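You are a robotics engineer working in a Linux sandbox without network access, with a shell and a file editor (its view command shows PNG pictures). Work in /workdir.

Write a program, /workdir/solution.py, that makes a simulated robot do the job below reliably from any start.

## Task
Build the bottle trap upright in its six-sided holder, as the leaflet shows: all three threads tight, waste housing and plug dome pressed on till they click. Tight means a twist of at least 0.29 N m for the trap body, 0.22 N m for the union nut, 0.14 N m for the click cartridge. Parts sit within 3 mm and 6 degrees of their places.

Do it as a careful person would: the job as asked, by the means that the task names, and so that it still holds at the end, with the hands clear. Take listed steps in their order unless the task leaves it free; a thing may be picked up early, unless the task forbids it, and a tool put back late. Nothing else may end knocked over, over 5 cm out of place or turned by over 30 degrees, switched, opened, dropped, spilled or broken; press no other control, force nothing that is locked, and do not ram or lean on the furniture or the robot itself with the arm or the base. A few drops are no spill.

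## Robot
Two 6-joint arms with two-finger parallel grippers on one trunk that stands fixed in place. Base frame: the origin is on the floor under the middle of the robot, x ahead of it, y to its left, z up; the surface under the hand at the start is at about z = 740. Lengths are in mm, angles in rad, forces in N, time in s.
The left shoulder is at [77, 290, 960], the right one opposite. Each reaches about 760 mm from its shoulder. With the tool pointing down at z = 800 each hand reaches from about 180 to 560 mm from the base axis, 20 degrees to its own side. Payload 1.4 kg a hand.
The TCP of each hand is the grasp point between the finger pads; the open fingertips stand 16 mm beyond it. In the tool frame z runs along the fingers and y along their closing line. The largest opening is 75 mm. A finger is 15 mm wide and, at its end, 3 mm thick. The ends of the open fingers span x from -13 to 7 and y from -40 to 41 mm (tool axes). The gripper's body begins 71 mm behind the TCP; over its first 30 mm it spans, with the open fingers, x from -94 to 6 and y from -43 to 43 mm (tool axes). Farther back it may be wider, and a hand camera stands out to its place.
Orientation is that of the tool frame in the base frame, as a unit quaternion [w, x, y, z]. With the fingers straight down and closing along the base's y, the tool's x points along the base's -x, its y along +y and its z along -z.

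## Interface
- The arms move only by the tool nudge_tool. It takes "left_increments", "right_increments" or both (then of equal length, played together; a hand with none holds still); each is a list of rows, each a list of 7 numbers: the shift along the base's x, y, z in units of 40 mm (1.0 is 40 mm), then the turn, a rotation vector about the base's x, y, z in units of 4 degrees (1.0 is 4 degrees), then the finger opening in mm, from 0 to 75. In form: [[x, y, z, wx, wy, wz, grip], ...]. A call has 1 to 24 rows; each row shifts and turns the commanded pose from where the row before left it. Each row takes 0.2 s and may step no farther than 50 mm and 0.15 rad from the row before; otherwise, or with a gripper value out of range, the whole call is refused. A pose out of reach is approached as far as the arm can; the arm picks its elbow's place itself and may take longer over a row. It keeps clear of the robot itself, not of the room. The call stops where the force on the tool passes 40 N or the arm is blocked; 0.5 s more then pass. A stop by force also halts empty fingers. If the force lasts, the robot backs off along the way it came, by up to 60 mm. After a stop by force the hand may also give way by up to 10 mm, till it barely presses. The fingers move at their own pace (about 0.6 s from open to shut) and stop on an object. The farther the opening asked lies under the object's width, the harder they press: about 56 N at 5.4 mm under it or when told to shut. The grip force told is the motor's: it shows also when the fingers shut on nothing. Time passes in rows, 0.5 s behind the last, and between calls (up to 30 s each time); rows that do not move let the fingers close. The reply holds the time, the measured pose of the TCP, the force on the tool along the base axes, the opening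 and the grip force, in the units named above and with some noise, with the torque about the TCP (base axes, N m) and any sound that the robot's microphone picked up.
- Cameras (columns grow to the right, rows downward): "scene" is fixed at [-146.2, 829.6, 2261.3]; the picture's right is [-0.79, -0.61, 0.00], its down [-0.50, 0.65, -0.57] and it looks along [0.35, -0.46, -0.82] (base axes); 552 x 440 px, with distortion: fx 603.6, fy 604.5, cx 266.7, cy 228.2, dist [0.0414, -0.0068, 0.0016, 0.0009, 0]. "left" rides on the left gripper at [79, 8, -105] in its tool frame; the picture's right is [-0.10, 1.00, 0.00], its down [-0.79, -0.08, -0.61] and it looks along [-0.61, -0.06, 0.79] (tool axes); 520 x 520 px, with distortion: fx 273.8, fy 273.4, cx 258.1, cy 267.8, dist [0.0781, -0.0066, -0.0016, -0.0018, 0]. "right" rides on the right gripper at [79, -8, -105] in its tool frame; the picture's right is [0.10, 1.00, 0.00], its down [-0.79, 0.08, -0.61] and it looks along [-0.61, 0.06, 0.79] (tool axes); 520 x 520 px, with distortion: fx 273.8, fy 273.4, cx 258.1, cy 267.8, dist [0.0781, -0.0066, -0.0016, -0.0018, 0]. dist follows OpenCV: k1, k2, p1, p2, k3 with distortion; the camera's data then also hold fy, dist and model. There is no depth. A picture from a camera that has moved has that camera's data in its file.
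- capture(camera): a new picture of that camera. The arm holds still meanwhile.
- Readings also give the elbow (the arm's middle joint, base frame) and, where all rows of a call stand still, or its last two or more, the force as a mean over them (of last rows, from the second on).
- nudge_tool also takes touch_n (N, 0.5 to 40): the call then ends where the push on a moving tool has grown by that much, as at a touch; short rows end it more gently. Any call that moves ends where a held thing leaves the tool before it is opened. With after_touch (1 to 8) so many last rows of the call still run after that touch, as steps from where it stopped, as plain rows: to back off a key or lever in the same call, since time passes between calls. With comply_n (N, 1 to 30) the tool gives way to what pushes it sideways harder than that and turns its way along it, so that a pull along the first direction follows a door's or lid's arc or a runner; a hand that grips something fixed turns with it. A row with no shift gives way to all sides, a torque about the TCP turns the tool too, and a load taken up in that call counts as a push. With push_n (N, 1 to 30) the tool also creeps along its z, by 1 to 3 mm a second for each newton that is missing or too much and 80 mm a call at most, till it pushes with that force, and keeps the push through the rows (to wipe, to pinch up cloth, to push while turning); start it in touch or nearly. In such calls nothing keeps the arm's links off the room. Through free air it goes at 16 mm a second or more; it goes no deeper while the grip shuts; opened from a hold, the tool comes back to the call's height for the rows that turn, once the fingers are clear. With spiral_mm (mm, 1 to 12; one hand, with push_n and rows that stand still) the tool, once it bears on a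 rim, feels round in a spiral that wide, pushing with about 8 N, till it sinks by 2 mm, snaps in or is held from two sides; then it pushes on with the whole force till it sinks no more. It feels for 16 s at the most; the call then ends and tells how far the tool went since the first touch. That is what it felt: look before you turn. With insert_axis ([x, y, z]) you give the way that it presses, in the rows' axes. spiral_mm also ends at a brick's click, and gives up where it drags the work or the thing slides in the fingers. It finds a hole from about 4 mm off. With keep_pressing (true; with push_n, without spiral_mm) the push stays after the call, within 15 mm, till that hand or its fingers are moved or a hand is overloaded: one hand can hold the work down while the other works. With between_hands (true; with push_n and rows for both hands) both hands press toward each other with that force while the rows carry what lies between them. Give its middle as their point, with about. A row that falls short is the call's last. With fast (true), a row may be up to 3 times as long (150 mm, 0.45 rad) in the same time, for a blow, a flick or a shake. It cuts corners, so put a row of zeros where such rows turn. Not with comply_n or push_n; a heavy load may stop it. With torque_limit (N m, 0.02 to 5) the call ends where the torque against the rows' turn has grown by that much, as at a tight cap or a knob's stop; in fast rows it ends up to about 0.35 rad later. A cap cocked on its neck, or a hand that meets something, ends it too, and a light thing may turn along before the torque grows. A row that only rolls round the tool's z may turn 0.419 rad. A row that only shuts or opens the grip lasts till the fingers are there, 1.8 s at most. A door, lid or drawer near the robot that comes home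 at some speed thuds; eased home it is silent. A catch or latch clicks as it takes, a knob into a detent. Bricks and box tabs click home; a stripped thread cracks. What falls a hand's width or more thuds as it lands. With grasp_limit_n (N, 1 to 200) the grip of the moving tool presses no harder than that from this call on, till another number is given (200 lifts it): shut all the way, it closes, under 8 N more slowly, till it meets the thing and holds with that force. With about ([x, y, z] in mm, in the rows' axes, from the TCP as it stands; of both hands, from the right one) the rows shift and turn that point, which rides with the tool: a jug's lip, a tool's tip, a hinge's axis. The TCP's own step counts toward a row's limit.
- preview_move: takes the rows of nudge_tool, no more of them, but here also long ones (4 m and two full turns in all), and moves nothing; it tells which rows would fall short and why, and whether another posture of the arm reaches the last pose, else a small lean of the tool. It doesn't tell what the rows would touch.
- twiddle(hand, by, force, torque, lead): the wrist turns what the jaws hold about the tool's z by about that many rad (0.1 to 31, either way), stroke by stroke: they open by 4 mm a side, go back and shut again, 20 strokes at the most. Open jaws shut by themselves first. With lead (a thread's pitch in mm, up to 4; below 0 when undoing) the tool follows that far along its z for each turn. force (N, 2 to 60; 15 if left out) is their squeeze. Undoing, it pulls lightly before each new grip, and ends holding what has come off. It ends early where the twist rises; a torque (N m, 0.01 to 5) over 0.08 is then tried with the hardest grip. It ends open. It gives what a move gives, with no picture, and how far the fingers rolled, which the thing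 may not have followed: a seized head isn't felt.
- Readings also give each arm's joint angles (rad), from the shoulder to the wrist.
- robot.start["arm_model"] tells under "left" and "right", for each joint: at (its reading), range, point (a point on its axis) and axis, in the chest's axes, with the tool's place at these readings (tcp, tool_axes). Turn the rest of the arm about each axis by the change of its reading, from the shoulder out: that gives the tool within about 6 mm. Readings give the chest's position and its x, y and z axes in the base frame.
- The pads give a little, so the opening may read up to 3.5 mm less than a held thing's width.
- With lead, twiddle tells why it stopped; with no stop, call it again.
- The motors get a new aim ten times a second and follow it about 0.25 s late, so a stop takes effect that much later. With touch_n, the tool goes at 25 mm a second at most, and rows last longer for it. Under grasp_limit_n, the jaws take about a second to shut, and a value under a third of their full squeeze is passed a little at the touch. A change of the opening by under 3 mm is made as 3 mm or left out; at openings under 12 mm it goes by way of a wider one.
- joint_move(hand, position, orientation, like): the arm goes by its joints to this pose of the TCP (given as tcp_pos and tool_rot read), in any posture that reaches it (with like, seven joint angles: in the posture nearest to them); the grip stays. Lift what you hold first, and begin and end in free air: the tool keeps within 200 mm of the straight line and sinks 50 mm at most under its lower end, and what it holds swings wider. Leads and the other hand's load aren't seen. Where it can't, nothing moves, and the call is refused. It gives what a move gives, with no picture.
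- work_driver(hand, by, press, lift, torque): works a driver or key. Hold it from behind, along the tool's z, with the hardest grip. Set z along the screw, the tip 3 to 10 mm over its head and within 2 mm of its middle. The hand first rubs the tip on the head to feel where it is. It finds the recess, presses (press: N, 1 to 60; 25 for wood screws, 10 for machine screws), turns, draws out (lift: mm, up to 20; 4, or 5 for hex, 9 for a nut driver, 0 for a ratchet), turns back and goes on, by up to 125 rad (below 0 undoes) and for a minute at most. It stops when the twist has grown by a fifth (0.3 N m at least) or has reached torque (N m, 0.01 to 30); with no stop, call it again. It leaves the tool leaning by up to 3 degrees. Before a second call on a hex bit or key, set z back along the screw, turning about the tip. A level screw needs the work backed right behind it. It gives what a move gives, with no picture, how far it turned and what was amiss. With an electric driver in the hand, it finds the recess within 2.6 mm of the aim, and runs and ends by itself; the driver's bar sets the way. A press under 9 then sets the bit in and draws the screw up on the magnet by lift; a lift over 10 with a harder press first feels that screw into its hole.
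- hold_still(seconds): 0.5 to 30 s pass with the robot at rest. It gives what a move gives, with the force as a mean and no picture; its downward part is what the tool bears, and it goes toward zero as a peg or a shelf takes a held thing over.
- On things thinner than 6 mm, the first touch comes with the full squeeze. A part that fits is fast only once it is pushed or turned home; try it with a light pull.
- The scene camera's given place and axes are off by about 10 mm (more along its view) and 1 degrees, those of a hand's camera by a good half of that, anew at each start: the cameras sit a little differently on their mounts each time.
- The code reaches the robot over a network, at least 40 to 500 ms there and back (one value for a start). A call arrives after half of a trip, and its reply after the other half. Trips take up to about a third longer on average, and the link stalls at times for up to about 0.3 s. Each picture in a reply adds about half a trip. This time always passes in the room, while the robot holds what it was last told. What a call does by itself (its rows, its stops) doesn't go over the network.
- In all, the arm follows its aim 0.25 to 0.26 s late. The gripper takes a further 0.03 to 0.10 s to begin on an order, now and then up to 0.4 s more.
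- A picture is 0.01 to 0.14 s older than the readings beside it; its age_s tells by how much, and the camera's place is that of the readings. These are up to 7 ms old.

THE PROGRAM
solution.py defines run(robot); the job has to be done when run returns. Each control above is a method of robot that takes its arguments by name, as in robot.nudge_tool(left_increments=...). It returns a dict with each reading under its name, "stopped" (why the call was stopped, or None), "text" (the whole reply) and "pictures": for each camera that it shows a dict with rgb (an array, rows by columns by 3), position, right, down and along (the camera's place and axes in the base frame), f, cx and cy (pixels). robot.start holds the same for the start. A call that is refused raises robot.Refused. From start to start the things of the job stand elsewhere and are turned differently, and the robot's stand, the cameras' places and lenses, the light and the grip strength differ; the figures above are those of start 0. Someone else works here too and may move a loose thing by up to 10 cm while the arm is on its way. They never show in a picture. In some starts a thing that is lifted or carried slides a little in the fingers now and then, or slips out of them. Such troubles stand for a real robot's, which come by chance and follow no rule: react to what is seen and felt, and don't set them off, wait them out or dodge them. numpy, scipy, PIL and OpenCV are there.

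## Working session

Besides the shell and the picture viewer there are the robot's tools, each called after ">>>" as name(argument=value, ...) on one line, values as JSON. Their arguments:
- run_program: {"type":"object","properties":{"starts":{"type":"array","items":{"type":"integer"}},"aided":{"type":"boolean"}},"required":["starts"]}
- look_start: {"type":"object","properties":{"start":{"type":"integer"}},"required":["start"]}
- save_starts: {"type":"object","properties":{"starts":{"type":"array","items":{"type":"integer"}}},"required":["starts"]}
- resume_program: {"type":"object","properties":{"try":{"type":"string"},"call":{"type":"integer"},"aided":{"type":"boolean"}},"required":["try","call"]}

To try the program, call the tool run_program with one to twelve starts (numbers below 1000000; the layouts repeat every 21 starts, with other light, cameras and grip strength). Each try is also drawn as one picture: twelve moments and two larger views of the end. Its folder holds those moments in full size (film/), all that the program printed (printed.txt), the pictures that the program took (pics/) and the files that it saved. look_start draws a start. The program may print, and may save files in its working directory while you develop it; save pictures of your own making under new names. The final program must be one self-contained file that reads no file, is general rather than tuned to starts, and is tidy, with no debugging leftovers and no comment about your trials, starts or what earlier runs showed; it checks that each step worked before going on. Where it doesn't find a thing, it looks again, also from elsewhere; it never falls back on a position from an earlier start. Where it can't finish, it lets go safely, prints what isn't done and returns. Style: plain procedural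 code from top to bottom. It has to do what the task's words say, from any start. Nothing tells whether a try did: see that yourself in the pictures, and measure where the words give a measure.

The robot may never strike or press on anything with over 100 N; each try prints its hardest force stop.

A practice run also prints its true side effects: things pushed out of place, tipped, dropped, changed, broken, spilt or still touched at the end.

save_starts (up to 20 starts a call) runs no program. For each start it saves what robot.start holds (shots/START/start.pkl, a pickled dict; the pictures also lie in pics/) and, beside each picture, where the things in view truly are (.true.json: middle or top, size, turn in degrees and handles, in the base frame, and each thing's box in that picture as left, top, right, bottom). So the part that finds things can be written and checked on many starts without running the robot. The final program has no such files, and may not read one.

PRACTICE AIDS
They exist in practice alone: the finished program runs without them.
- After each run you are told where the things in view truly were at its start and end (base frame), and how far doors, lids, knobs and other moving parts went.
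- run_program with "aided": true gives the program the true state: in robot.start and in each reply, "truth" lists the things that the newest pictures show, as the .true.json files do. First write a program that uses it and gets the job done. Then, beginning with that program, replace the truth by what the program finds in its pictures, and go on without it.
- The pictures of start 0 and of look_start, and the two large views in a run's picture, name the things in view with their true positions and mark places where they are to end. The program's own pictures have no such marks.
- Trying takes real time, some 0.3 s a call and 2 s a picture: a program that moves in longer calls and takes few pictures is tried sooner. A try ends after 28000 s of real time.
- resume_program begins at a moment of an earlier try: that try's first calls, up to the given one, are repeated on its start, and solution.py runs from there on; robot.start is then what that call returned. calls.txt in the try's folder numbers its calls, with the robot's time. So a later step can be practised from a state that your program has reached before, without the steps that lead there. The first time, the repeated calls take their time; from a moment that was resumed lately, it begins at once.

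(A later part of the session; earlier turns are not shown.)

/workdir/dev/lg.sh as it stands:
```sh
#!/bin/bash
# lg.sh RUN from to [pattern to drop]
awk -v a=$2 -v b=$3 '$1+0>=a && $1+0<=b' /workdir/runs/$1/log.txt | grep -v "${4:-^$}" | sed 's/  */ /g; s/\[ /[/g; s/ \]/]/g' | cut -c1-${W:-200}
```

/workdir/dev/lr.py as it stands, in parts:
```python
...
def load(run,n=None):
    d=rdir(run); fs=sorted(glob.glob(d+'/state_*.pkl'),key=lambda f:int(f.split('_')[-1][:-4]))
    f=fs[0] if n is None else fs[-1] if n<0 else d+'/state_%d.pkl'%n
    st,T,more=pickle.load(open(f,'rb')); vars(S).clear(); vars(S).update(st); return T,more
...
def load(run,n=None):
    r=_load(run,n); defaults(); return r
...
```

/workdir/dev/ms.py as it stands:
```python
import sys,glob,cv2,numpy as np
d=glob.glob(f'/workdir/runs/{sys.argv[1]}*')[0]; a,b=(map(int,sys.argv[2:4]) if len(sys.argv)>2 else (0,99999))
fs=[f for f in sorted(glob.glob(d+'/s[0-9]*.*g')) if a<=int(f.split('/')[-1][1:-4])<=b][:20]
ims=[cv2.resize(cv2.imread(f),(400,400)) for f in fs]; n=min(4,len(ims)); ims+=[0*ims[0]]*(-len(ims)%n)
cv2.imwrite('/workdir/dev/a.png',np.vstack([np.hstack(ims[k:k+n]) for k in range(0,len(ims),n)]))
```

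View /workdir/dev/a.png

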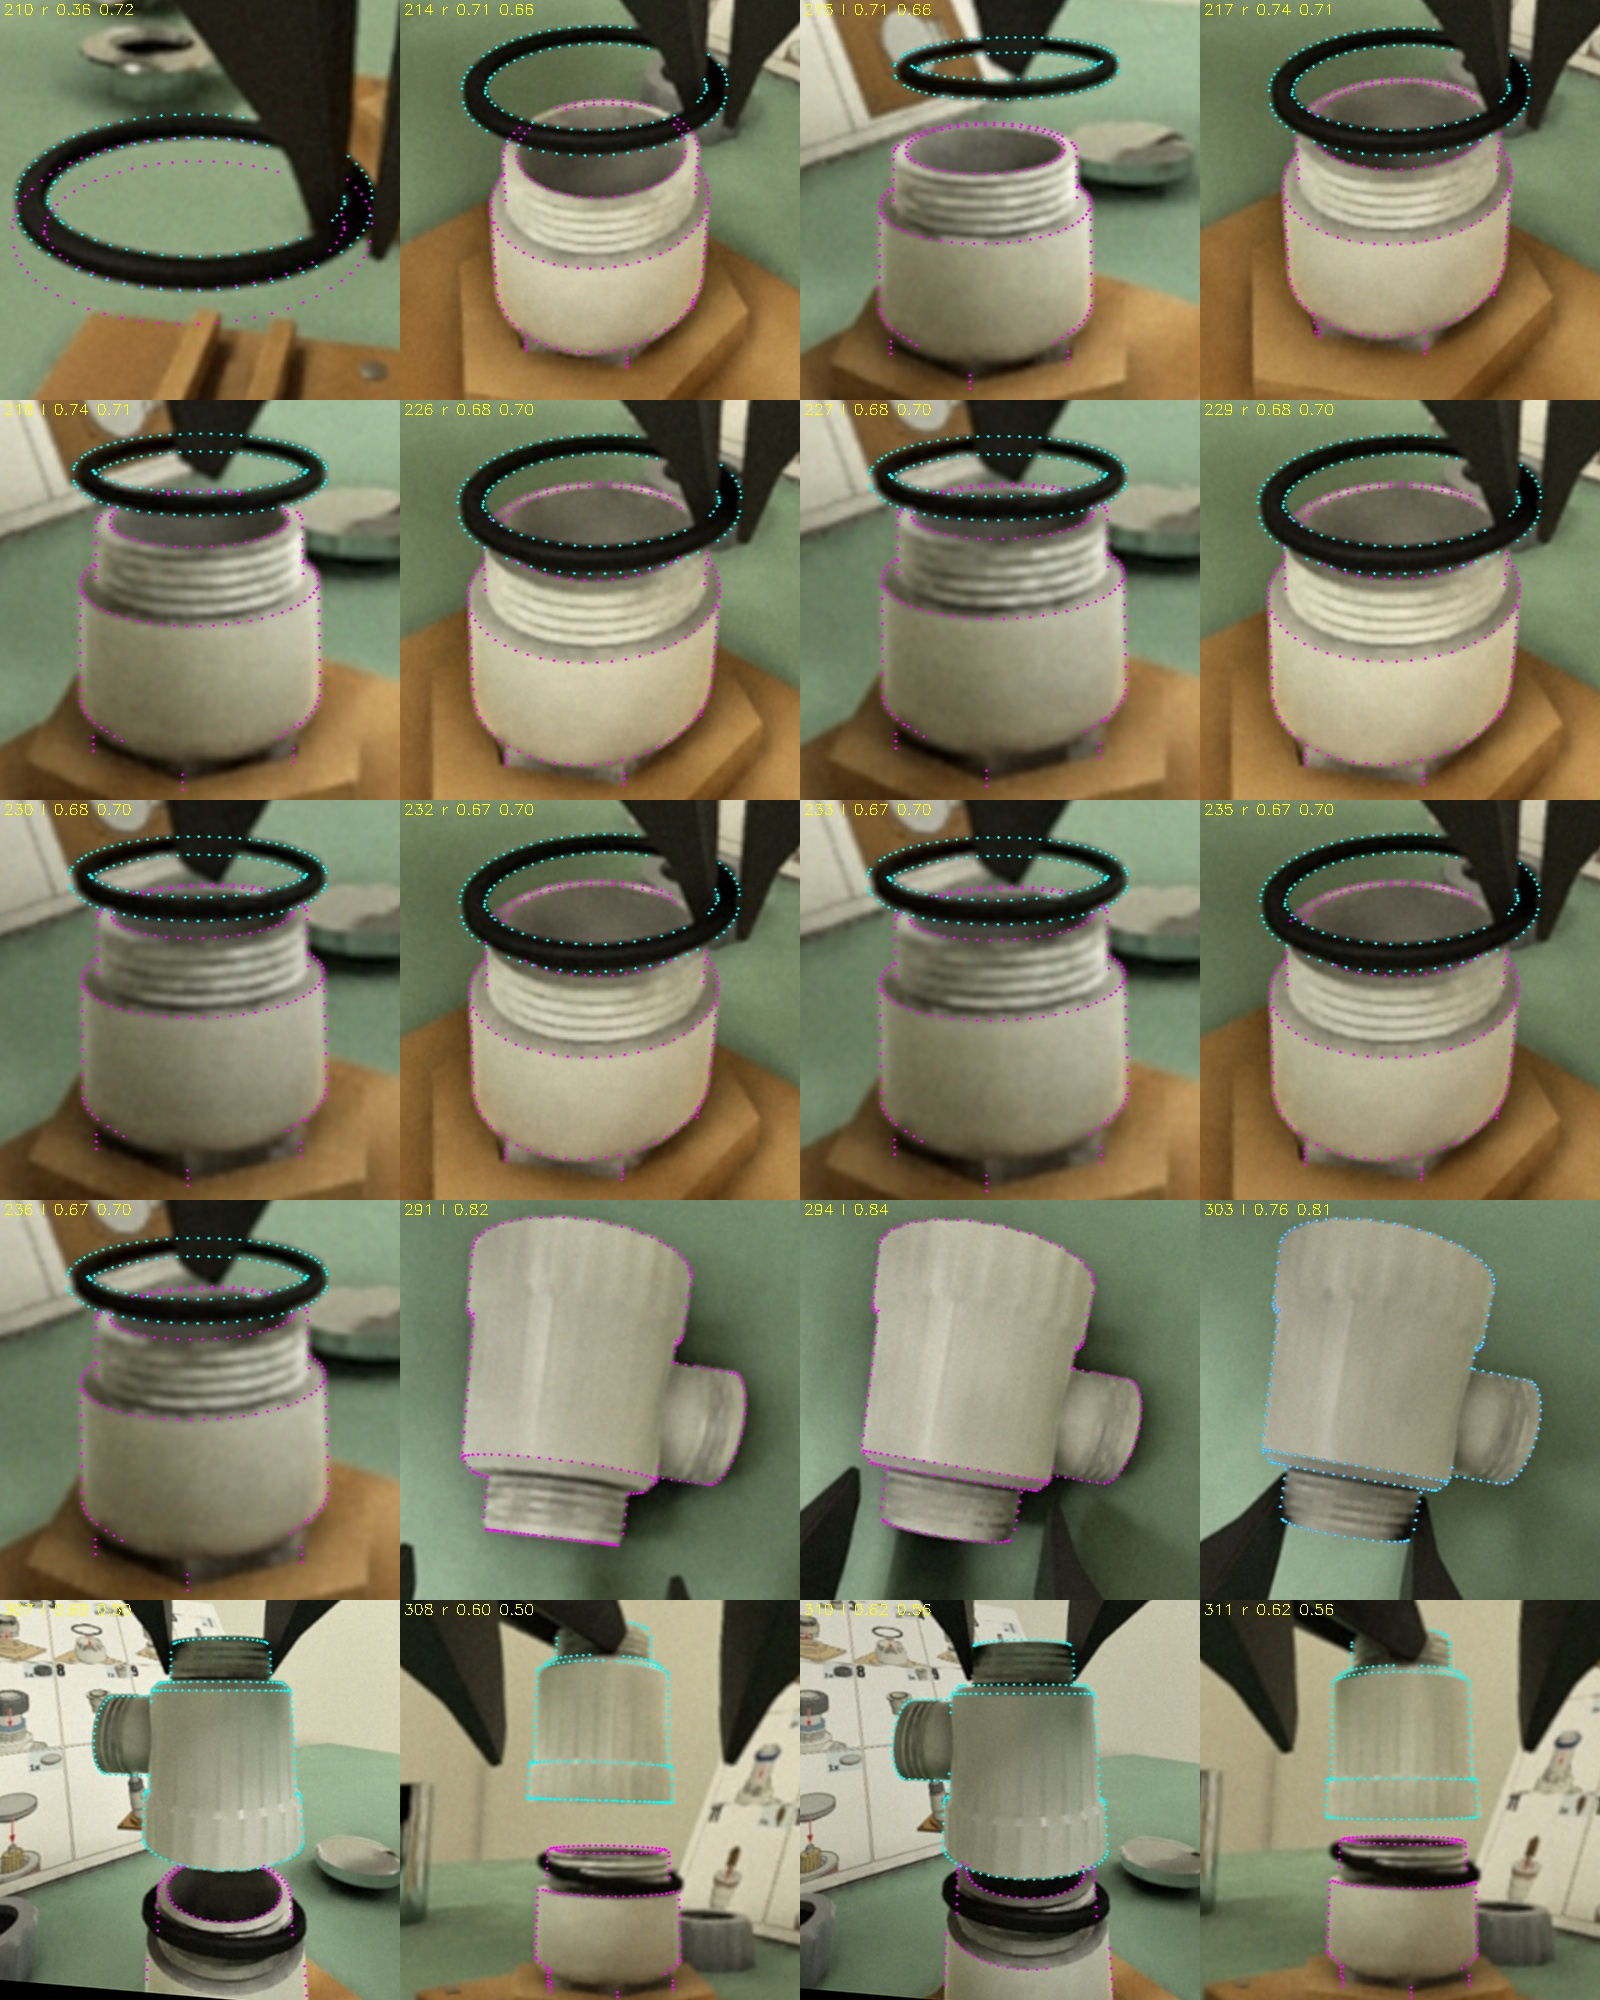

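```bash
cd /workdir/dev && W=190 ./lg.sh 068_start96 210 240 | grep "reg "; W=400 ./lg.sh 068_start96 328 365; cat lr.py; grep -n "^FINGER\b\|^FINGER =" -A3 src/*.py; cat src/46_parts.py
```

```text
 215 reg r [-1.4 0.4 1.5] 0.68/217
 215 reg l [-2.6 -2.2 0.5] 0.64/268
 218 reg r [-1.1 -0.2 1.5] 0.65/210
 218 reg l [-2.7 -2.1 0.5] 0.65/254
 227 reg r [-0. -0.2 1.8] 0.56/208
 227 reg l [-2.1 -2.9 -0.4] 0.63/254
 230 reg r [0.2 -0.4 2.2] 0.54/207
 230 reg l [-1.8 -2.5 -0.5] 0.61/254
 233 reg r [0.4 -0.4 2.3] 0.53/208
 233 reg l [-1.8 -2.4 -0.5] 0.59/255
 236 reg r [1.1 -1.5 2.] 0.53/208
 236 reg l [-1.9 -2.5 -0.4] 0.59/255
 240 reg r [0.5 -2.1 1.] 0.62/214
 240 reg l [-2.1 -1.3 0.2] 0.67/246
 328 reg l [-1. -1.5 -0.9] 0.52/62
 328 reg r [-0.4 -0.9 -0.5] 0.63/247
 328 see body 0.55(0.50)/385 moved [1.6 -1.9 -0.8] at [1.6 -1.9 97.2] lean [1.2 -1.9] T[body [527.0, 5.0] yaw 39.0 tilt 2 z [802.0, 877.0]]
 328 SEAT body 0.55 [1.6 -1.9 5.2] [1.2 -1.9]
 328 ===== tighten body t444 cpu107
 329 strokes [45. 93. -27.]
 332 reg r [-3.3 0.8 0.6] 0.49/275
 334 reg r [-2.5 -0.1 0.6] 0.46/309
 342 reg r [-2. 0.2 1.1] 0.52/303
 348 reg r [-1. -1.6 0.8] 0.53/317
 352 !! stopped in row 1 (right hand): the force on the tool passed its limit at 40 N (the readings are from after the stop); the commanded pose is now the measured one stopped in row 1 (right hand): the force on the tool passed its limit at 40 N (the readings are from after the stop); the commanded pose is now the measured one
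 355 reg r [-1.5 -1.1 1.] 0.53/301
 360 reg r [-1.5 -1.1 0.9] 0.53/302
 365 send15 at [517.3 1.9 877.1] lag [-3.2 1.2 -0.2] F [-4.9, -6.9, -1.3] T [0.04, -0.15, 0.08] gap 40.0
exec(open('dv.py').read())
import glob, json, time
SHORT={'trap cup':'cup','cup seal':'seal','trap body':'body','dip tube':'tube','cone washer':'washer','union nut':'nut','waste housing':'housing','basin gasket':'gasket','waste strainer':'strainer','click cartridge':'cartridge','plug dome':'dome'}
H={**{k:(520,100,0) for k in (2,4,9,10,11,14,15,19)},7:(520,50,0),**{k:(520,0,0) for k in (0,1,12,17)},6:(520,-50,0),8:(520,-100,0),18:(520,-100,0),5:(520,-300,0),13:(570,-150,0),**{k:(514.2,-228.6,-45) for k in (3,16,20)}}
def rdir(run): return glob.glob(f'/workdir/runs/{run}')[0]
def load(run,n=None):
    d=rdir(run); fs=sorted(glob.glob(d+'/state_*.pkl'),key=lambda f:int(f.split('_')[-1][:-4]))
    f=fs[0] if n is None else fs[-1] if n<0 else d+'/state_%d.pkl'%n
    st,T,more=pickle.load(open(f,'rb')); vars(S).clear(); vars(S).update(st); return T,more
def pics(run,lo=1,hi=99999,gap=75.):
    views=[]; S.gap={h:gap for h in SIDE}
    calls=[int(l.split()[0]) for l in open(rdir(run)+'/calls.txt') if 'capture' in l]
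    fs=[f for f in sorted(glob.glob(rdir(run)+'/pics/*.png'),key=lambda f:int(f.split('/')[-1].split('_')[0])) if int(f.split('/')[-1].split('_')[0])]
    for k,f in zip(calls[len(calls)-len(fs):],fs):
        cam=f[:-4].split('_')[-1]
        if lo<=k<=hi and cam in SIDE:
            j=json.load(open(f[:-4]+'.json')); j['rgb']=cv2.imread(f)[...,::-1].copy(); views.append(make_view(j,cam)); views[-1].k=k
    return views
def recal():
    S.errors={h:ERROR_USUAL.copy() for h in SIDE}; S.world*=0
    for _ in range(6): update_errors()
def show_fit(views,name,pose,r=50):
    c=centre_of(name,pose); ims=[]
    for v in views:
        im=crop_draw(v,c,r,[trace(v,part_outline(name),pose)[0]],size=330); cv2.putText(im,'%d %s'%(v.k,v.hand[0]),(3,14),0,.5,(255,255,0),1); ims.append(im)
    return ims
def defaults():
    for k,v in dict(motor={},trail={h:0. for h in SIDE},tried=[]).items():
        if not hasattr(S,k): setattr(S,k,v)
_load=load
def load(run,n=None):
    r=_load(run,n); defaults(); return r
def replay(run,start,hi=119):
    """redo the calibration from a run's pictures"""
    st=load_start(start); begin(FakeRobot(st))
    f=sorted(glob.glob(rdir(run)+'/pics/*scene.png'))[-1]; j=json.load(open(f[:-4]+'.json')); j['rgb']=cv2.imread(f)[...,::-1].copy()
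    find_workplace([make_view(j)]); V=pics(run,3,hi)
    for h in SIDE: measure_mount([v for v in V if v.hand==h][:6])
    for v in V: locate_view(v); learn_from(v)
    for v in V: locate_view(v)
    return V
src/40_see.py:4:FINGER = np.array([[-43.1, 1.8, -28.8], [-18.4, 0.23, -0.3], [-4.4, 0.05, 14.8], [5.7, 0.23, 15.4],
src/40_see.py-5-                   [6.8, 2.47, 14.9], [6.8, 7.4, -12.3], [6.95, 22.5, -48.8]])
src/40_see.py-6-GRIPPER_PIECES = [np.vstack([FINGER[1:6], [[6.8, 0.6, -12.3], [-29, 0.9, -12.3]]]),
src/40_see.py-7-                  np.vstack([FINGER[[0, 5, 6]], [[6.8, 0.6, -12.3], [-29, 0.9, -12.3], [7, 25, -75], [7, 2, -75], [-75, 2, -60]]]),
# ---------------------------------------------------------------- the parts, in the leaflet's order

def part(profile, grips, squeeze, mate, seat, let_go=0.0, lying=None, slope=0.0, free=0.0):
    """Describes a part.

    grips: (width, height that the fingertips go down to, distance from the axis); squeeze: the grip in N; mate: what it goes on;
    seat: its foot's height in the trap; let_go: how far above that it is let go; lying: its middle's height when it lies on its side;
    free: how far it goes down past its mate's top before the fit gets close.
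    """
    radius = max(corner[0] for corner in profile)
    return SimpleNamespace(pieces=[turned(profile)], grips=[(*grip, 0)[:3] for grip in grips], squeeze=squeeze, mate=mate, seat=seat,
                           let_go=let_go, lying=lying or radius, slope=slope, free=free, height=max(corner[1] for corner in profile), radius=radius)


PARTS = {
    "cup": part([(0, 0, 0), (22, 0, 0), (22, 14, 0), (28, 19, 0), (28, 44, 1), (24.45, 44, 0), (24.45, 57.3, 0), (23.5, 58, 0),
                 (21.25, 58, 1), (21.25, 15, 0), (0, 15, 0)], [(56, 24)], 30, "holder", 8),
    "seal": part([(25.35, 1, 0), (26.1, 0, 0), (29, 0, 0), (30, 1, 0), (30, 3, 0), (29, 4, 0), (26.1, 4, 0), (25.35, 3, 0)],
                 [(4.6, -1.5, 27.7), (4.6, -1.5, -27.7)], 12, "cup", 52, 17),
    "body": part([(26.1, 0, 1), (29.7, 0, 1), (29.7, 14, 0), (28.1, 14, 0), (28.1, 53, 1), (25, 56, 1), (20.5, 56, 0), (20.5, 70, 0),
                  (19.5, 72, 0), (17.65, 72, 1), (17.65, 20, 0), (26.1, 20, 0)], [(41, 58), (60, 9)], 40, "cup", 56, 6, 28.3, 0.04),
    "tube": part([(14, 0, 0), (15.4, 0, 0), (16, 0.8, 0), (16, 99.2, 0), (15.4, 100, 0), (14, 100, 1)], [(32, 74), (32, 15), (32, 42)], 30, "body", 84),
    "washer": part([(16.7, 0, 1), (18.9, 0, 1), (20.5, 8, 1), (16.4, 8, 1)], [(41, -2)], 12, "tube", 128, 3),
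    "nut": part([(21.5, 0, 1), (25.8, 0, 1), (25.8, 21, 0), (24, 24, 1), (16.7, 24, 1), (16.7, 21, 0), (21.5, 21, 0)], [(52, 5)], 30, "tube", 116, 6, free=18),
    "housing": part([(16.5, 0, 1), (21.1, 0, 1), (21.1, 19.3, 0), (24.1, 22, 0), (24.1, 40, 0), (29, 40, 0), (29, 44, 1), (21.5, 44, 0),
                     (21.5, 47.6, 0), (20.3, 49, 0), (18.65, 49, 1), (18.65, 20, 0), (0, 20, 0), (0, 19, 0), (16.5, 19, 0)], [(58, 33), (42, 2)], 200, "tube", 168, 1, 25.4, -0.19),
    "gasket": part([(22, 0, 0), (29, 0, 1), (29, 7, 0), (28, 8, 0), (22.8, 8, 0), (22, 7.2, 0)], [(7, 2.5, 25.5), (7, 2.5, -25.5)], 12, "housing", 212, 7.5),
    "strainer": part([(4.5, 0, 0), (16.3, 0, 0), (17.85, 1.5, 0), (17.85, 18, 0), (30, 18, 0), (29.25, 20.2, 1), (18, 22, 1),
                      (15.6, 18, 1), (15.6, 2, 0), (4.5, 2, 0)], [(60, 11), (36, 1), (5, 20, 26)], 25, "housing", 201, 12),
    "cartridge": part([(0, 0, 0), (3, 0, 0), (3.75, 1, 0), (3.75, 18, 0), (10.9, 18, 1), (10.9, 50, 1), (4.1, 50, 0), (4.1, 57.3, 0),
                       (3.3, 58, 0), (0, 58, 0)], [(22, 40), (22, 30), (22, 36)], 30, "strainer", 186, 5, free=18),
    "dome": part([(0, 0, 0), (12.3, 0, 1), (12.3, 9, 1), (29, 9, 1), (28.2, 16.4, 1), (21, 19.2, 0), (11, 21.3, 0), (0, 22, 0)],
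                 [(58, 5)], 200, "cartridge", 236, 1),
}
PARTS["body"].pieces.append(turned([(13.15, 20, 0), (15.8, 20, 0), (15.8, 47, 1), (13.15, 47, 1)], (np.array([0, 0, 35.0]), ry(np.pi / 2))))
CLICKS = "housing", "dome"
LYING = "body", "cartridge"  # these are laid out on their sides
CUP_FOOT = 45.0, 14.0  # across flats, height


def foot_edges(eye):
    """The edges of the cup's six-sided foot that face the eye."""
    corners = hexagon(CUP_FOOT[0])
    points, tangents = prism_edges(corners, 0, CUP_FOOT[1], eye, 3, rim_only=True)
    heights = np.arange(1.0, CUP_FOOT[1], 1.5)
    upright = np.array([[*corner, z] for corner in corners for z in heights])
    low = points[:, 2] < 1
    return np.vstack([points[low], upright]), np.vstack([tangents[low], np.tile(UP, (len(upright), 1))])


def part_outline(name, others=(), pose=(np.zeros(3), np.eye(3)), anchor=0.0, spacing=3.0):
    """The outline of a part or the holder at a pose, less what it and other parts (name, pose) hide.

    It is given about the point at the height anchor on the part's axis.
    """
    pieces = PARTS[name].pieces if name in PARTS else []
    covers = [piece for other, at in others for piece in shifted(PARTS[other].pieces, compose(invert(pose), at))]

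    def solid(points):
        found = inside([*pieces, *covers], points)
        if name == "cup":
            found |= (across_flats(points) < CUP_FOOT[0] - 0.6) & (np.abs(points[..., 2] - CUP_FOOT[1] / 2) < CUP_FOOT[1] / 2 - 0.2)
            if "holder" in S.fixed and norm((pose[0] - S.fixed["holder"][0])[:2]) < 20:
                found |= holder_solid(place(compose(invert(S.fixed["holder"]), pose), points))
        return found

    def outline(eye):
        eye = eye + anchor * UP
        curves = [turned_edges(piece, eye, spacing) for piece in pieces] or [holder_outline(eye)]
        if name == "cup":
            above = curves[0][0][:, 2] > CUP_FOOT[1] + 0.5
            curves = [(curves[0][0][above], curves[0][1][above]), foot_edges(eye)]
        points, tangents = unhidden(curves, eye, solid, 100)
        return points - anchor * UP, tangents
    return outline
```

```bash
cd /workdir/dev && sed -n 329,395p ../runs/068_start96/calls.txt | cut -c1-170; python3 ms.py 068_start96 326 420; ls ../runs/068_start96/film | head -20
```

```text
329 450.1 s nudge_tool
330 451.4 s nudge_tool
331 455.9 s nudge_tool
332 456.0 s capture
333 458.6 s nudge_tool
334 458.8 s capture
335 460.4 s nudge_tool
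336 461.3 s nudge_tool
337 462.1 s nudge_tool
338 463.0 s nudge_tool
339 463.9 s nudge_tool
340 464.7 s nudge_tool
341 467.6 s nudge_tool
342 467.7 s capture
343 469.1 s nudge_tool
344 469.9 s nudge_tool
345 471.5 s nudge_tool
346 473.0 s nudge_tool
347 474.2 s nudge_tool
348 474.4 s capture
349 475.7 s nudge_tool
350 476.6 s nudge_tool
351 477.4 s nudge_tool
352 478.4 s nudge_tool
353 479.5 s nudge_tool
354 481.0 s nudge_tool
355 481.1 s capture
356 482.4 s nudge_tool
357 484.0 s nudge_tool
358 485.1 s nudge_tool
359 486.3 s nudge_tool
360 486.5 s capture
361 487.9 s nudge_tool
362 488.7 s nudge_tool
363 489.6 s nudge_tool
364 491.4 s nudge_tool
365 495.8 s nudge_tool
366 497.3 s nudge_tool
367 500.4 s nudge_tool
368 502.1 s nudge_tool
369 506.6 s nudge_tool
370 507.7 s nudge_tool
371 510.7 s nudge_tool
372 511.8 s nudge_tool
373 516.4 s nudge_tool
374 517.4 s nudge_tool
375 520.5 s nudge_tool
376 522.5 s nudge_tool
377 527.1 s nudge_tool
378 528.6 s nudge_tool
379 531.7 s nudge_tool
380 533.2 s nudge_tool
381 534.3 s nudge_tool
382 535.6 s nudge_tool
383 535.7 s capture
384 537.4 s nudge_tool
385 538.3 s nudge_tool
386 539.1 s nudge_tool
387 540.7 s nudge_tool
388 544.1 s nudge_tool
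389 545.8 s nudge_tool
390 548.5 s nudge_tool
391 550.0 s nudge_tool
392 551.1 s nudge_tool
393 552.4 s nudge_tool
394 552.7 s capture
395 554.0 s nudge_tool
00_0s.png
01_28s.png
02_69s.png
03_93s.png
04_118s.png
05_203s.png
06_253s.png
07_351s.png
08_433s.png
09_534s.png
10_729s.png
11_793s.png
```

View /workdir/dev/a.png

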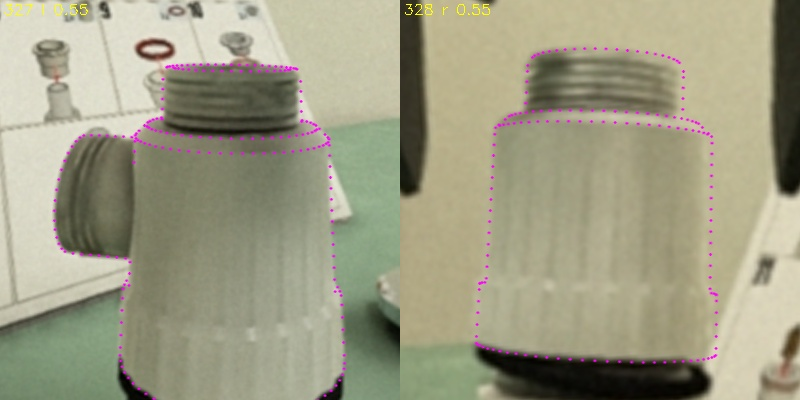

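```bash
cd /workdir/dev && cat t35.py; cat dbg.py | head -40
```

```text
exec(open('lr.py').read())
import sys
# t35.py RUN state x,y,z r k k k ... : raw crops round a point
run,st=sys.argv[1],int(sys.argv[2]); c=np.array(list(map(float,sys.argv[3].split(',')))); r=float(sys.argv[4]); ks=list(map(int,sys.argv[5:]))
load(run,st)
V=[v for v in pics(run,min(ks),max(ks)) if v.k in ks]; ims=[]
for v in V:
    im=crop_draw(v,c,r,[],size=400); cv2.putText(im,'%d %s'%(v.k,v.hand[0]),(3,14),0,.5,(255,255,0),1); ims.append(im)
while len(ims)%4: ims.append(0*ims[0])
cv2.imwrite('a.png',np.vstack([np.hstack(ims[k:k+4]) for k in range(0,len(ims),4)])[...,::-1])
import pickle
np.set_printoptions(precision=2,suppress=True,linewidth=170)
def montage(ims,n,f):
    H=max(i.shape[0] for i in ims);W=max(i.shape[1] for i in ims)
    M=np.zeros((H*((len(ims)+n-1)//n),W*n,3),np.uint8)
    for j,im in enumerate(ims): M[(j//n)*H:(j//n)*H+im.shape[0],(j%n)*W:(j%n)*W+im.shape[1]]=im
    cv2.imwrite(f,M[...,::-1])
def draw(view,Ps,box=None,z=3,size=None,pad=12,gamma=1,cols=((255,0,255),(0,255,255),(255,255,0))):
    if not isinstance(Ps,list): Ps=[Ps]
    im=view.rgb; uvs=[pixels(view,P) for P in Ps]; uv=np.concatenate(uvs)
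    if gamma!=1: im=(255*(im/255.)**gamma).astype(np.uint8)
    if box is None: box=np.clip(np.r_[uv.min(0)-pad,uv.max(0)+pad].astype(int),0,max(im.shape))
    box=np.array(box)
    if box[2]-box[0]<4 or box[3]-box[1]<4: box=np.array([0,0,520,520])
    if size: z=size/max(box[2]-box[0],box[3]-box[1])
    out=cv2.resize(im[box[1]:box[3],box[0]:box[2]],None,fx=z,fy=z,interpolation=cv2.INTER_CUBIC)
    for k,uv in enumerate(uvs):
        for u in np.clip(uv,-999,999): cv2.circle(out,tuple(int(v) for v in ((u-box[:2]+0.5)*z-0.5)*16),13,cols[k%len(cols)],-1,cv2.LINE_AA,4)
    return out
def outl(view,outline,pose): return place(pose,outline(place(invert(pose),view.pose[0]))[0])
class FakeRobot:
    def __init__(s,st): s.start=st
def load_start(i): return pickle.load(open(f'/workdir/shots/{i}/start.pkl','rb'))
def truth_of(i):
    import json; T={}
    for j in (i%21,i%21+21):
        for c in ('scene','left','right'):
            try:
                for t in json.load(open(f'/workdir/shots/{j}/pics/000_{c}.true.json'))['things']: T[t['name']]=t
            except FileNotFoundError: pass
    return T
def load_state(run):
    d,T,more=pickle.load(open(f'/workdir/runs/{run}/state.pkl','rb')); vars(S).update(d); return T,more
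def crop(view,c,r,size=380,gamma=1,upright=True):
    """picture around a 3D point, turned so that up is up"""
    uv=pixels(view,c); k=r*view.lens['f']/((c-view.pose[0])@view.pose[1][:,2])
    d=pixels(view,c+[0,0,1.])-uv; a=np.degrees(np.arctan2(d[0],-d[1])) if upright else 0
    M=cv2.getRotationMatrix2D(tuple(map(float,uv)),a,size/2/k); M[:,2]+=size/2-uv
    im=view.rgb if gamma==1 else (255*(view.rgb/255.)**gamma).astype(np.uint8)
    return cv2.warpAffine(im,M,(size,size),flags=cv2.INTER_CUBIC),M
```

```bash
cd /workdir/dev && export OMP_NUM_THREADS=1 && grep capture ../runs/068_start96/calls.txt | awk '$1>=239 && $1<=430 {printf "%s ",$1}'; python3 t35.py 068_start96 328 520,0,830 75 239 240 257 258 269 270 286 287 334 342 348 355 360 383 394 403
```

```text
239 240 243 245 257 258 260 262 269 270 272 274 286 287 291 294 303 307 308 310 311 315 316 327 328 332 334 342 348 355 360 383 394 404 412 418 420 425 
```

View /workdir/dev/a.png

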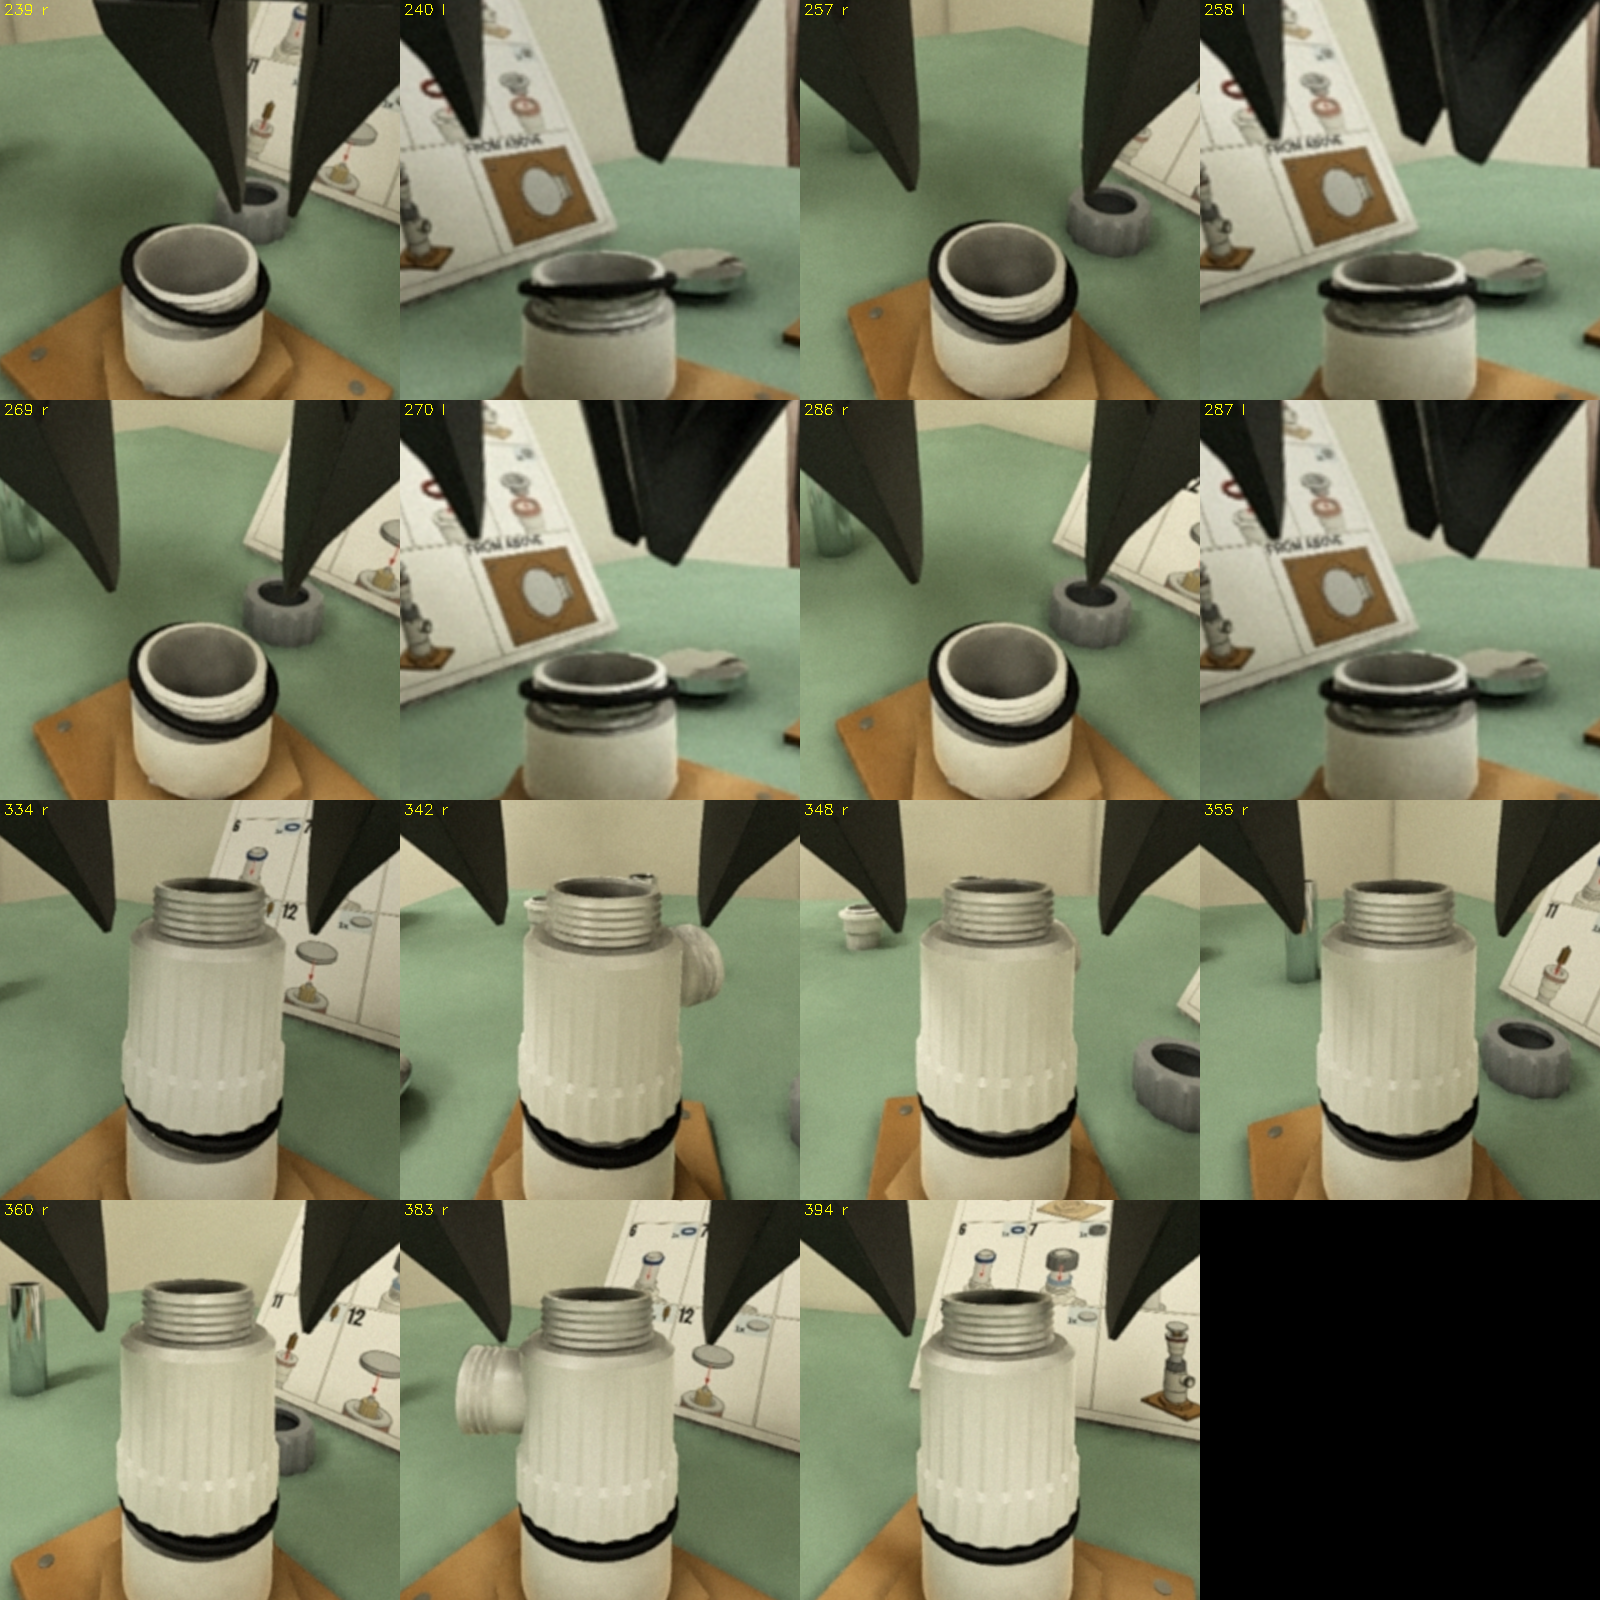

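```bash
cd /workdir/dev && W=190 ./lg.sh 068_start96 377 612; python3 - <<'E'
import pickle,numpy as np
np.set_printoptions(precision=1,suppress=True,linewidth=170)
R=pickle.load(open('/workdir/runs/068_start96/rec.pkl','rb'))
for r in R:
    if r[0]=='n' and 329<=r[1]<=416: print(r[1],r[2]['right'][0],(r[3]['right'][0]-r[2]['right'][0]),r[4]['right'][0])
E
```

```text
 377 send15 at [516.8 0.5 875.5] lag [-2.6 2.6 -0.4] F [4.3, 4.4, 3.0] T [-0.01, 0.02, 0.04] gap 38.9
 383 reg r [-1.7 -1.6 1.3] 0.50/325
 388 send12 at [518.3 -0.1 875.2] lag [-4.1 3.2 -0.6] F [-4.4, -7.2, 0.9] T [-0.06, -0.13, 0.08] gap 39.6
 394 reg r [-1.1 -0.8 1.4] 0.53/300
 404 reg r [-1. -1.3 1.7] 0.53/320
 412 reg r [-1.5 -1.4 1.5] 0.53/328
 416 TROUBLE the body doesn't get tight
 416 ===== tighten body t577 cpu113
 416 strokes [45. 93. -27.]
 418 reg r [-1.4 -1.3 0.4] 0.56/291
 420 reg r [-1.7 -0.2 1.1] 0.51/297
 425 reg r [-1.3 -0.3 1.7] 0.58/302
 435 reg r [-1.1 -1.2 0.9] 0.57/305
 441 reg r [-1.1 -0.8 1.] 0.57/292
 446 reg r [-1.4 -1.6 0.8] 0.56/292
 452 reg r [-1.8 -1.8 0.9] 0.59/299
 460 reg r [-1.9 -1.1 1.6] 0.54/300
 468 reg r [-1.2 -1.1 1.3] 0.51/323
 473 reg r [-1.4 -0.9 1.4] 0.52/329
 479 TROUBLE the body doesn't get tight
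 479 ===== tighten body t644 cpu117
 479 strokes [45. 93. -27.]
 481 reg r [-0. -0. -0.] 0.17/291
 483 reg r [-0. -0. 0.] 0.18/302
 489 reg r [-0. -0. -0.] 0.15/286
 496 reg r [-0. -0. -0.] 0.14/307
 503 reg r [-0. -0. 0.] 0.14/293
 509 reg r [-0. -0. 0.] 0.11/296
 514 reg r [-0. -0. 0.] 0.16/297
 521 reg r [-0. -0. 0.] 0.21/300
 529 reg r [-0. -0. 0.] 0.21/320
 534 reg r [-0. -0. 0.] 0.21/327
 540 TROUBLE the body doesn't get tight
 540 ===== tighten body t711 cpu124
 540 strokes [45. 93. -27.]
 542 reg r [-0. -0. -0.] 0.16/290
 544 reg r [-0. -0. 0.] 0.17/300
 553 reg r [0. -0. 0.] 0.16/272
 560 reg r [-0. -0. -0.] 0.14/306
 569 reg r [0. -0. -0.] 0.14/298
 574 reg r [-0. -0. 0.] 0.15/301
 580 reg r [-0. -0. -0.] 0.18/304
 590 reg r [-0. -0. 0.] 0.21/302
 594 reg r [-0. -0. 0.] 0.20/323
 601 reg r [-0. -0. 0.] 0.20/326
 611 TROUBLE the body doesn't get tight
 612 END t793 cpu131 T[cup [534.0, -31.0] yaw 94.0 tilt 110 z [746.0, 839.0]] T[seal [550.0, -36.0] yaw -112.0 tilt 110 z [752.0, 823.0]] T[body [590.0, -40.0] yaw 64.0 tilt 110 z [723.0, 83
329 [445.3 -96.6 843.4] [0.4 0.5 1.4] [-1.0, 0.7, 1.1]
330 [446.  -96.3 844.2] [-0.3  0.3  0.6] [0.1, 0.8, 0.4]
331 [496.1 -16.5 907.9] [-0.9  0.8 -0.7] [0.9, 0.5, -0.3]
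333 [515.7  -4.3 872.7] [1.  0.1 0.7] [-3.1, -2.7, 0.2]
335 [515.8  -4.4 872.8] [1.1 0.8 1. ] [-3.0, -1.7, -0.7]
336 [517.4  -3.7 872.9] [-0.4  0.7  1.3] [-2.3, -1.4, 0.7]
337 [517.4  -3.8 873.3] [-1.3  1.   1.1] [0.3, -0.5, 0.3]
338 [515.9  -4.2 872.4] [-0.8  1.7  2.1] [2.8, 2.1, -0.1]
339 [516.   -3.3 873.2] [-0.9  1.2  1.9] [3.4, 2.1, -0.9]
340 [515.7  -3.3 873. ] [-0.6  1.3  2.1] [0.1, 0.0, -1.0]
341 [519.   -5.1 874.3] [ 0.3 -0.7  0.2] [-9.4, -3.1, -0.9]
343 [520.4  -6.5 872.5] [-0.7 -0.5  0.7] [-3.3, -0.6, -1.1]
344 [519.7  -7.  871.5] [-0.4 -0.4  1.5] [5.6, 1.8, 0.6]
345 [518.1  -7.9 870.6] [1.1 0.5 2.4] [4.2, 0.8, 1.1]
346 [518.1  -8.  870.5] [1.2 0.5 2.5] [-1.3, 0.4, -0.3]
347 [517.7  -8.  872.1] [0.3 1.4 1.6] [7.3, 2.6, 0.7]
349 [517.8  -5.5 872.1] [-0.   0.8  1.8] [-2.2, -2.4, 0.6]
350 [518.2  -4.9 873. ] [-0.7  0.5  1.1] [2.1, -0.3, 0.7]
351 [517.6  -4.8 872.7] [-0.5  0.5  1. ] [4.5, 2.1, 0.7]
352 [518.   -4.  874.6] [-1.  -0.3 -0.9] [-2.8, -1.4, 2.4]
353 [518.2  -4.2 874.8] [-0.2  0.2 -0.2] [-0.5, -1.4, -0.4]
354 [516.1  -5.5 871.3] [-0.1  1.8  2.5] [-2.7, -1.6, -1.3]
356 [516.8  -4.9 872.8] [-0.5  1.7  1.7] [-0.6, -0.6, -0.7]
357 [516.4  -4.6 872.6] [-0.1  1.5  1.9] [-0.1, 0.1, 0.2]
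358 [516.4  -4.6 872.5] [-0.   1.5  2. ] [0.5, -0.7, 0.6]
359 [516.   -4.7 873. ] [-0.6  2.3  1.5] [5.4, 2.4, -1.4]
361 [515.1  -3.7 871.9] [-0.   2.1  2.5] [3.1, 0.9, -0.9]
362 [514.8  -2.4 872.2] [0.6 1.  2.7] [3.4, 1.5, 0.0]
363 [515.3  -3.2 872.7] [0.5 1.2 2.5] [-1.0, -0.4, -0.9]
364 [516.1  -0.4 875.6] [-0.3 -1.6 -0.4] [2.4, 0.3, 1.6]
365 [519.2   2.7 877.5] [-3.1  1.1 -0.2] [-4.9, -6.9, -1.3]
366 [519.6   3.1 878.1] [-3.5  0.7 -0.8] [0.5, 0.6, 0.0]
367 [516.   -3.1 873.7] [0. 1. 1.] [-4.4, -1.8, -0.4]
368 [515.8  -3.7 873.9] [0.2 1.6 0.8] [0.6, 0.8, 1.5]
369 [516.5   2.3 876.1] [-0.4  1.5  0.6] [-4.9, -6.5, -0.5]
370 [516.4   2.3 875.8] [-0.3  1.6  0.9] [-1.5, -2.7, -0.5]
371 [515.9  -3.2 873.3] [0.1 1.1 0.8] [1.4, 0.7, 0.1]
372 [516.5  -2.8 873.2] [-0.5  0.7  0.9] [-2.4, -0.8, -0.1]
373 [517.3   2.2 875.7] [-1.2  1.7  0.4] [-4.6, -4.2, -1.3]
374 [516.8   2.2 875.6] [-0.7  1.7  0.5] [-3.2, -4.0, 0.0]
375 [516.4  -3.5 872.3] [-0.4  1.4  1.1] [-3.9, -2.1, -0.4]
376 [516.3  -2.2 873.1] [-0.2  0.1  0.3] [1.7, 0.4, 2.6]
377 [518.7   1.3 875.8] [-2.6  2.6 -0.3] [4.3, 4.4, 3.0]
378 [518.6   1.6 875.8] [-2.5  2.3 -0.3] [-0.1, 0.9, 0.1]
379 [516.2  -3.  870.8] [-0.2  0.9  2. ] [-3.5, -1.3, 0.2]
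380 [516.5  -2.5 872.1] [-0.5  0.4  0.7] [-3.2, -1.1, -0.2]
381 [516.8  -3.5 871.5] [-0.8  1.4  1.3] [-1.0, -0.5, 0.9]
382 [515.4  -5.3 869.3] [-0.4  3.2  3.3] [-3.7, -2.2, -0.4]
384 [515.3  -3.5 870.4] [-0.5  3.5  2.8] [3.7, 2.3, -0.3]
385 [515.   -2.6 870.3] [-0.3  3.6  2.8] [-0.2, -1.2, -1.0]
386 [514.9  -1.7 870.5] [-0.2  3.2  2.5] [-2.2, -1.6, -0.1]
387 [517.8   1.3 874.2] [-3.   0.2 -1.2] [-2.8, -1.9, 0.4]
388 [520.2   0.7 875.6] [-4.1  3.2 -0.6] [-4.4, -7.2, 0.9]
389 [520.5   0.7 876. ] [-4.4  3.2 -1. ] [0.5, 0.5, 0.9]
390 [515.7  -0.1 870.6] [-0.7  1.5  1.6] [-3.4, -2.0, 1.1]
391 [516.4  -0.8 871.4] [-1.5  2.2  0.8] [2.1, 1.3, 1.6]
392 [515.7  -0.8 871.2] [-0.8  2.2  1. ] [-1.6, -1.4, 0.4]
393 [516.3  -4.3 871.2] [-1.6  3.3  1.5] [-3.6, -2.4, 0.7]
395 [515.2  -2.4 870.7] [-1.8  3.2  1.3] [-2.0, -1.6, 0.8]
396 [513.7  -2.  869.7] [-0.9  3.4  2. ] [1.4, 0.3, 0.1]
397 [513.6  -1.8 869.7] [-0.5  3.5  2.3] [0.1, 0.1, -0.8]
398 [514.1  -0.3 870.3] [-0.6  2.2  2. ] [-5.6, -3.5, -0.6]
399 [514.2   0.1 870.8] [-0.6  1.1  1.4] [-0.7, -1.7, -0.4]
400 [513.6  -1.2 869.5] [0.  1.6 2.3] [1.2, 0.3, -0.6]
401 [514.1  -1.1 870.2] [-0.5  1.5  1.6] [2.2, 1.8, 2.1]
402 [513.5  -1.4 869.5] [0.1 1.7 2.3] [0.2, 0.3, -0.7]
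403 [515.6  -1.  871.8] [-1.5  2.8  1.1] [-5.1, -4.7, -0.1]
405 [514.5  -0.4 871.9] [-1.4  3.2  0.2] [-0.5, -0.5, 1.8]
406 [514.1  -0.2 870. ] [-1.3  3.6  1.3] [-2.0, -2.0, 1.3]
407 [513.8   0.2 870. ] [-1.1  3.7  1.6] [-0.2, -1.6, 0.3]
408 [514.    0.3 870.5] [-1.3  3.8  1.3] [-1.5, -2.8, -0.7]
409 [514.6   0.7 870.5] [-1.9  3.4  1.3] [-1.4, -1.4, 0.8]
410 [514.6   0.7 870.3] [-1.9  3.4  1.5] [-1.4, -0.8, 0.4]
411 [515.    2.6 870.9] [-1.9  3.5  1.5] [-2.9, -4.4, -0.1]
413 [515.1   2.5 871.3] [-2.   3.6  1.1] [-2.0, -2.3, 1.5]
414 [515.6   0.3 869.1] [-0.4  2.2  2.2] [-2.3, -2.5, -0.5]
415 [515.6   0.3 869.2] [-0.5  2.2  2.1] [-1.5, -0.3, -0.5]
416 [490.2   4.4 910. ] [-1.3  3.1  3.3] [-2.1, -2.6, -1.7]
```

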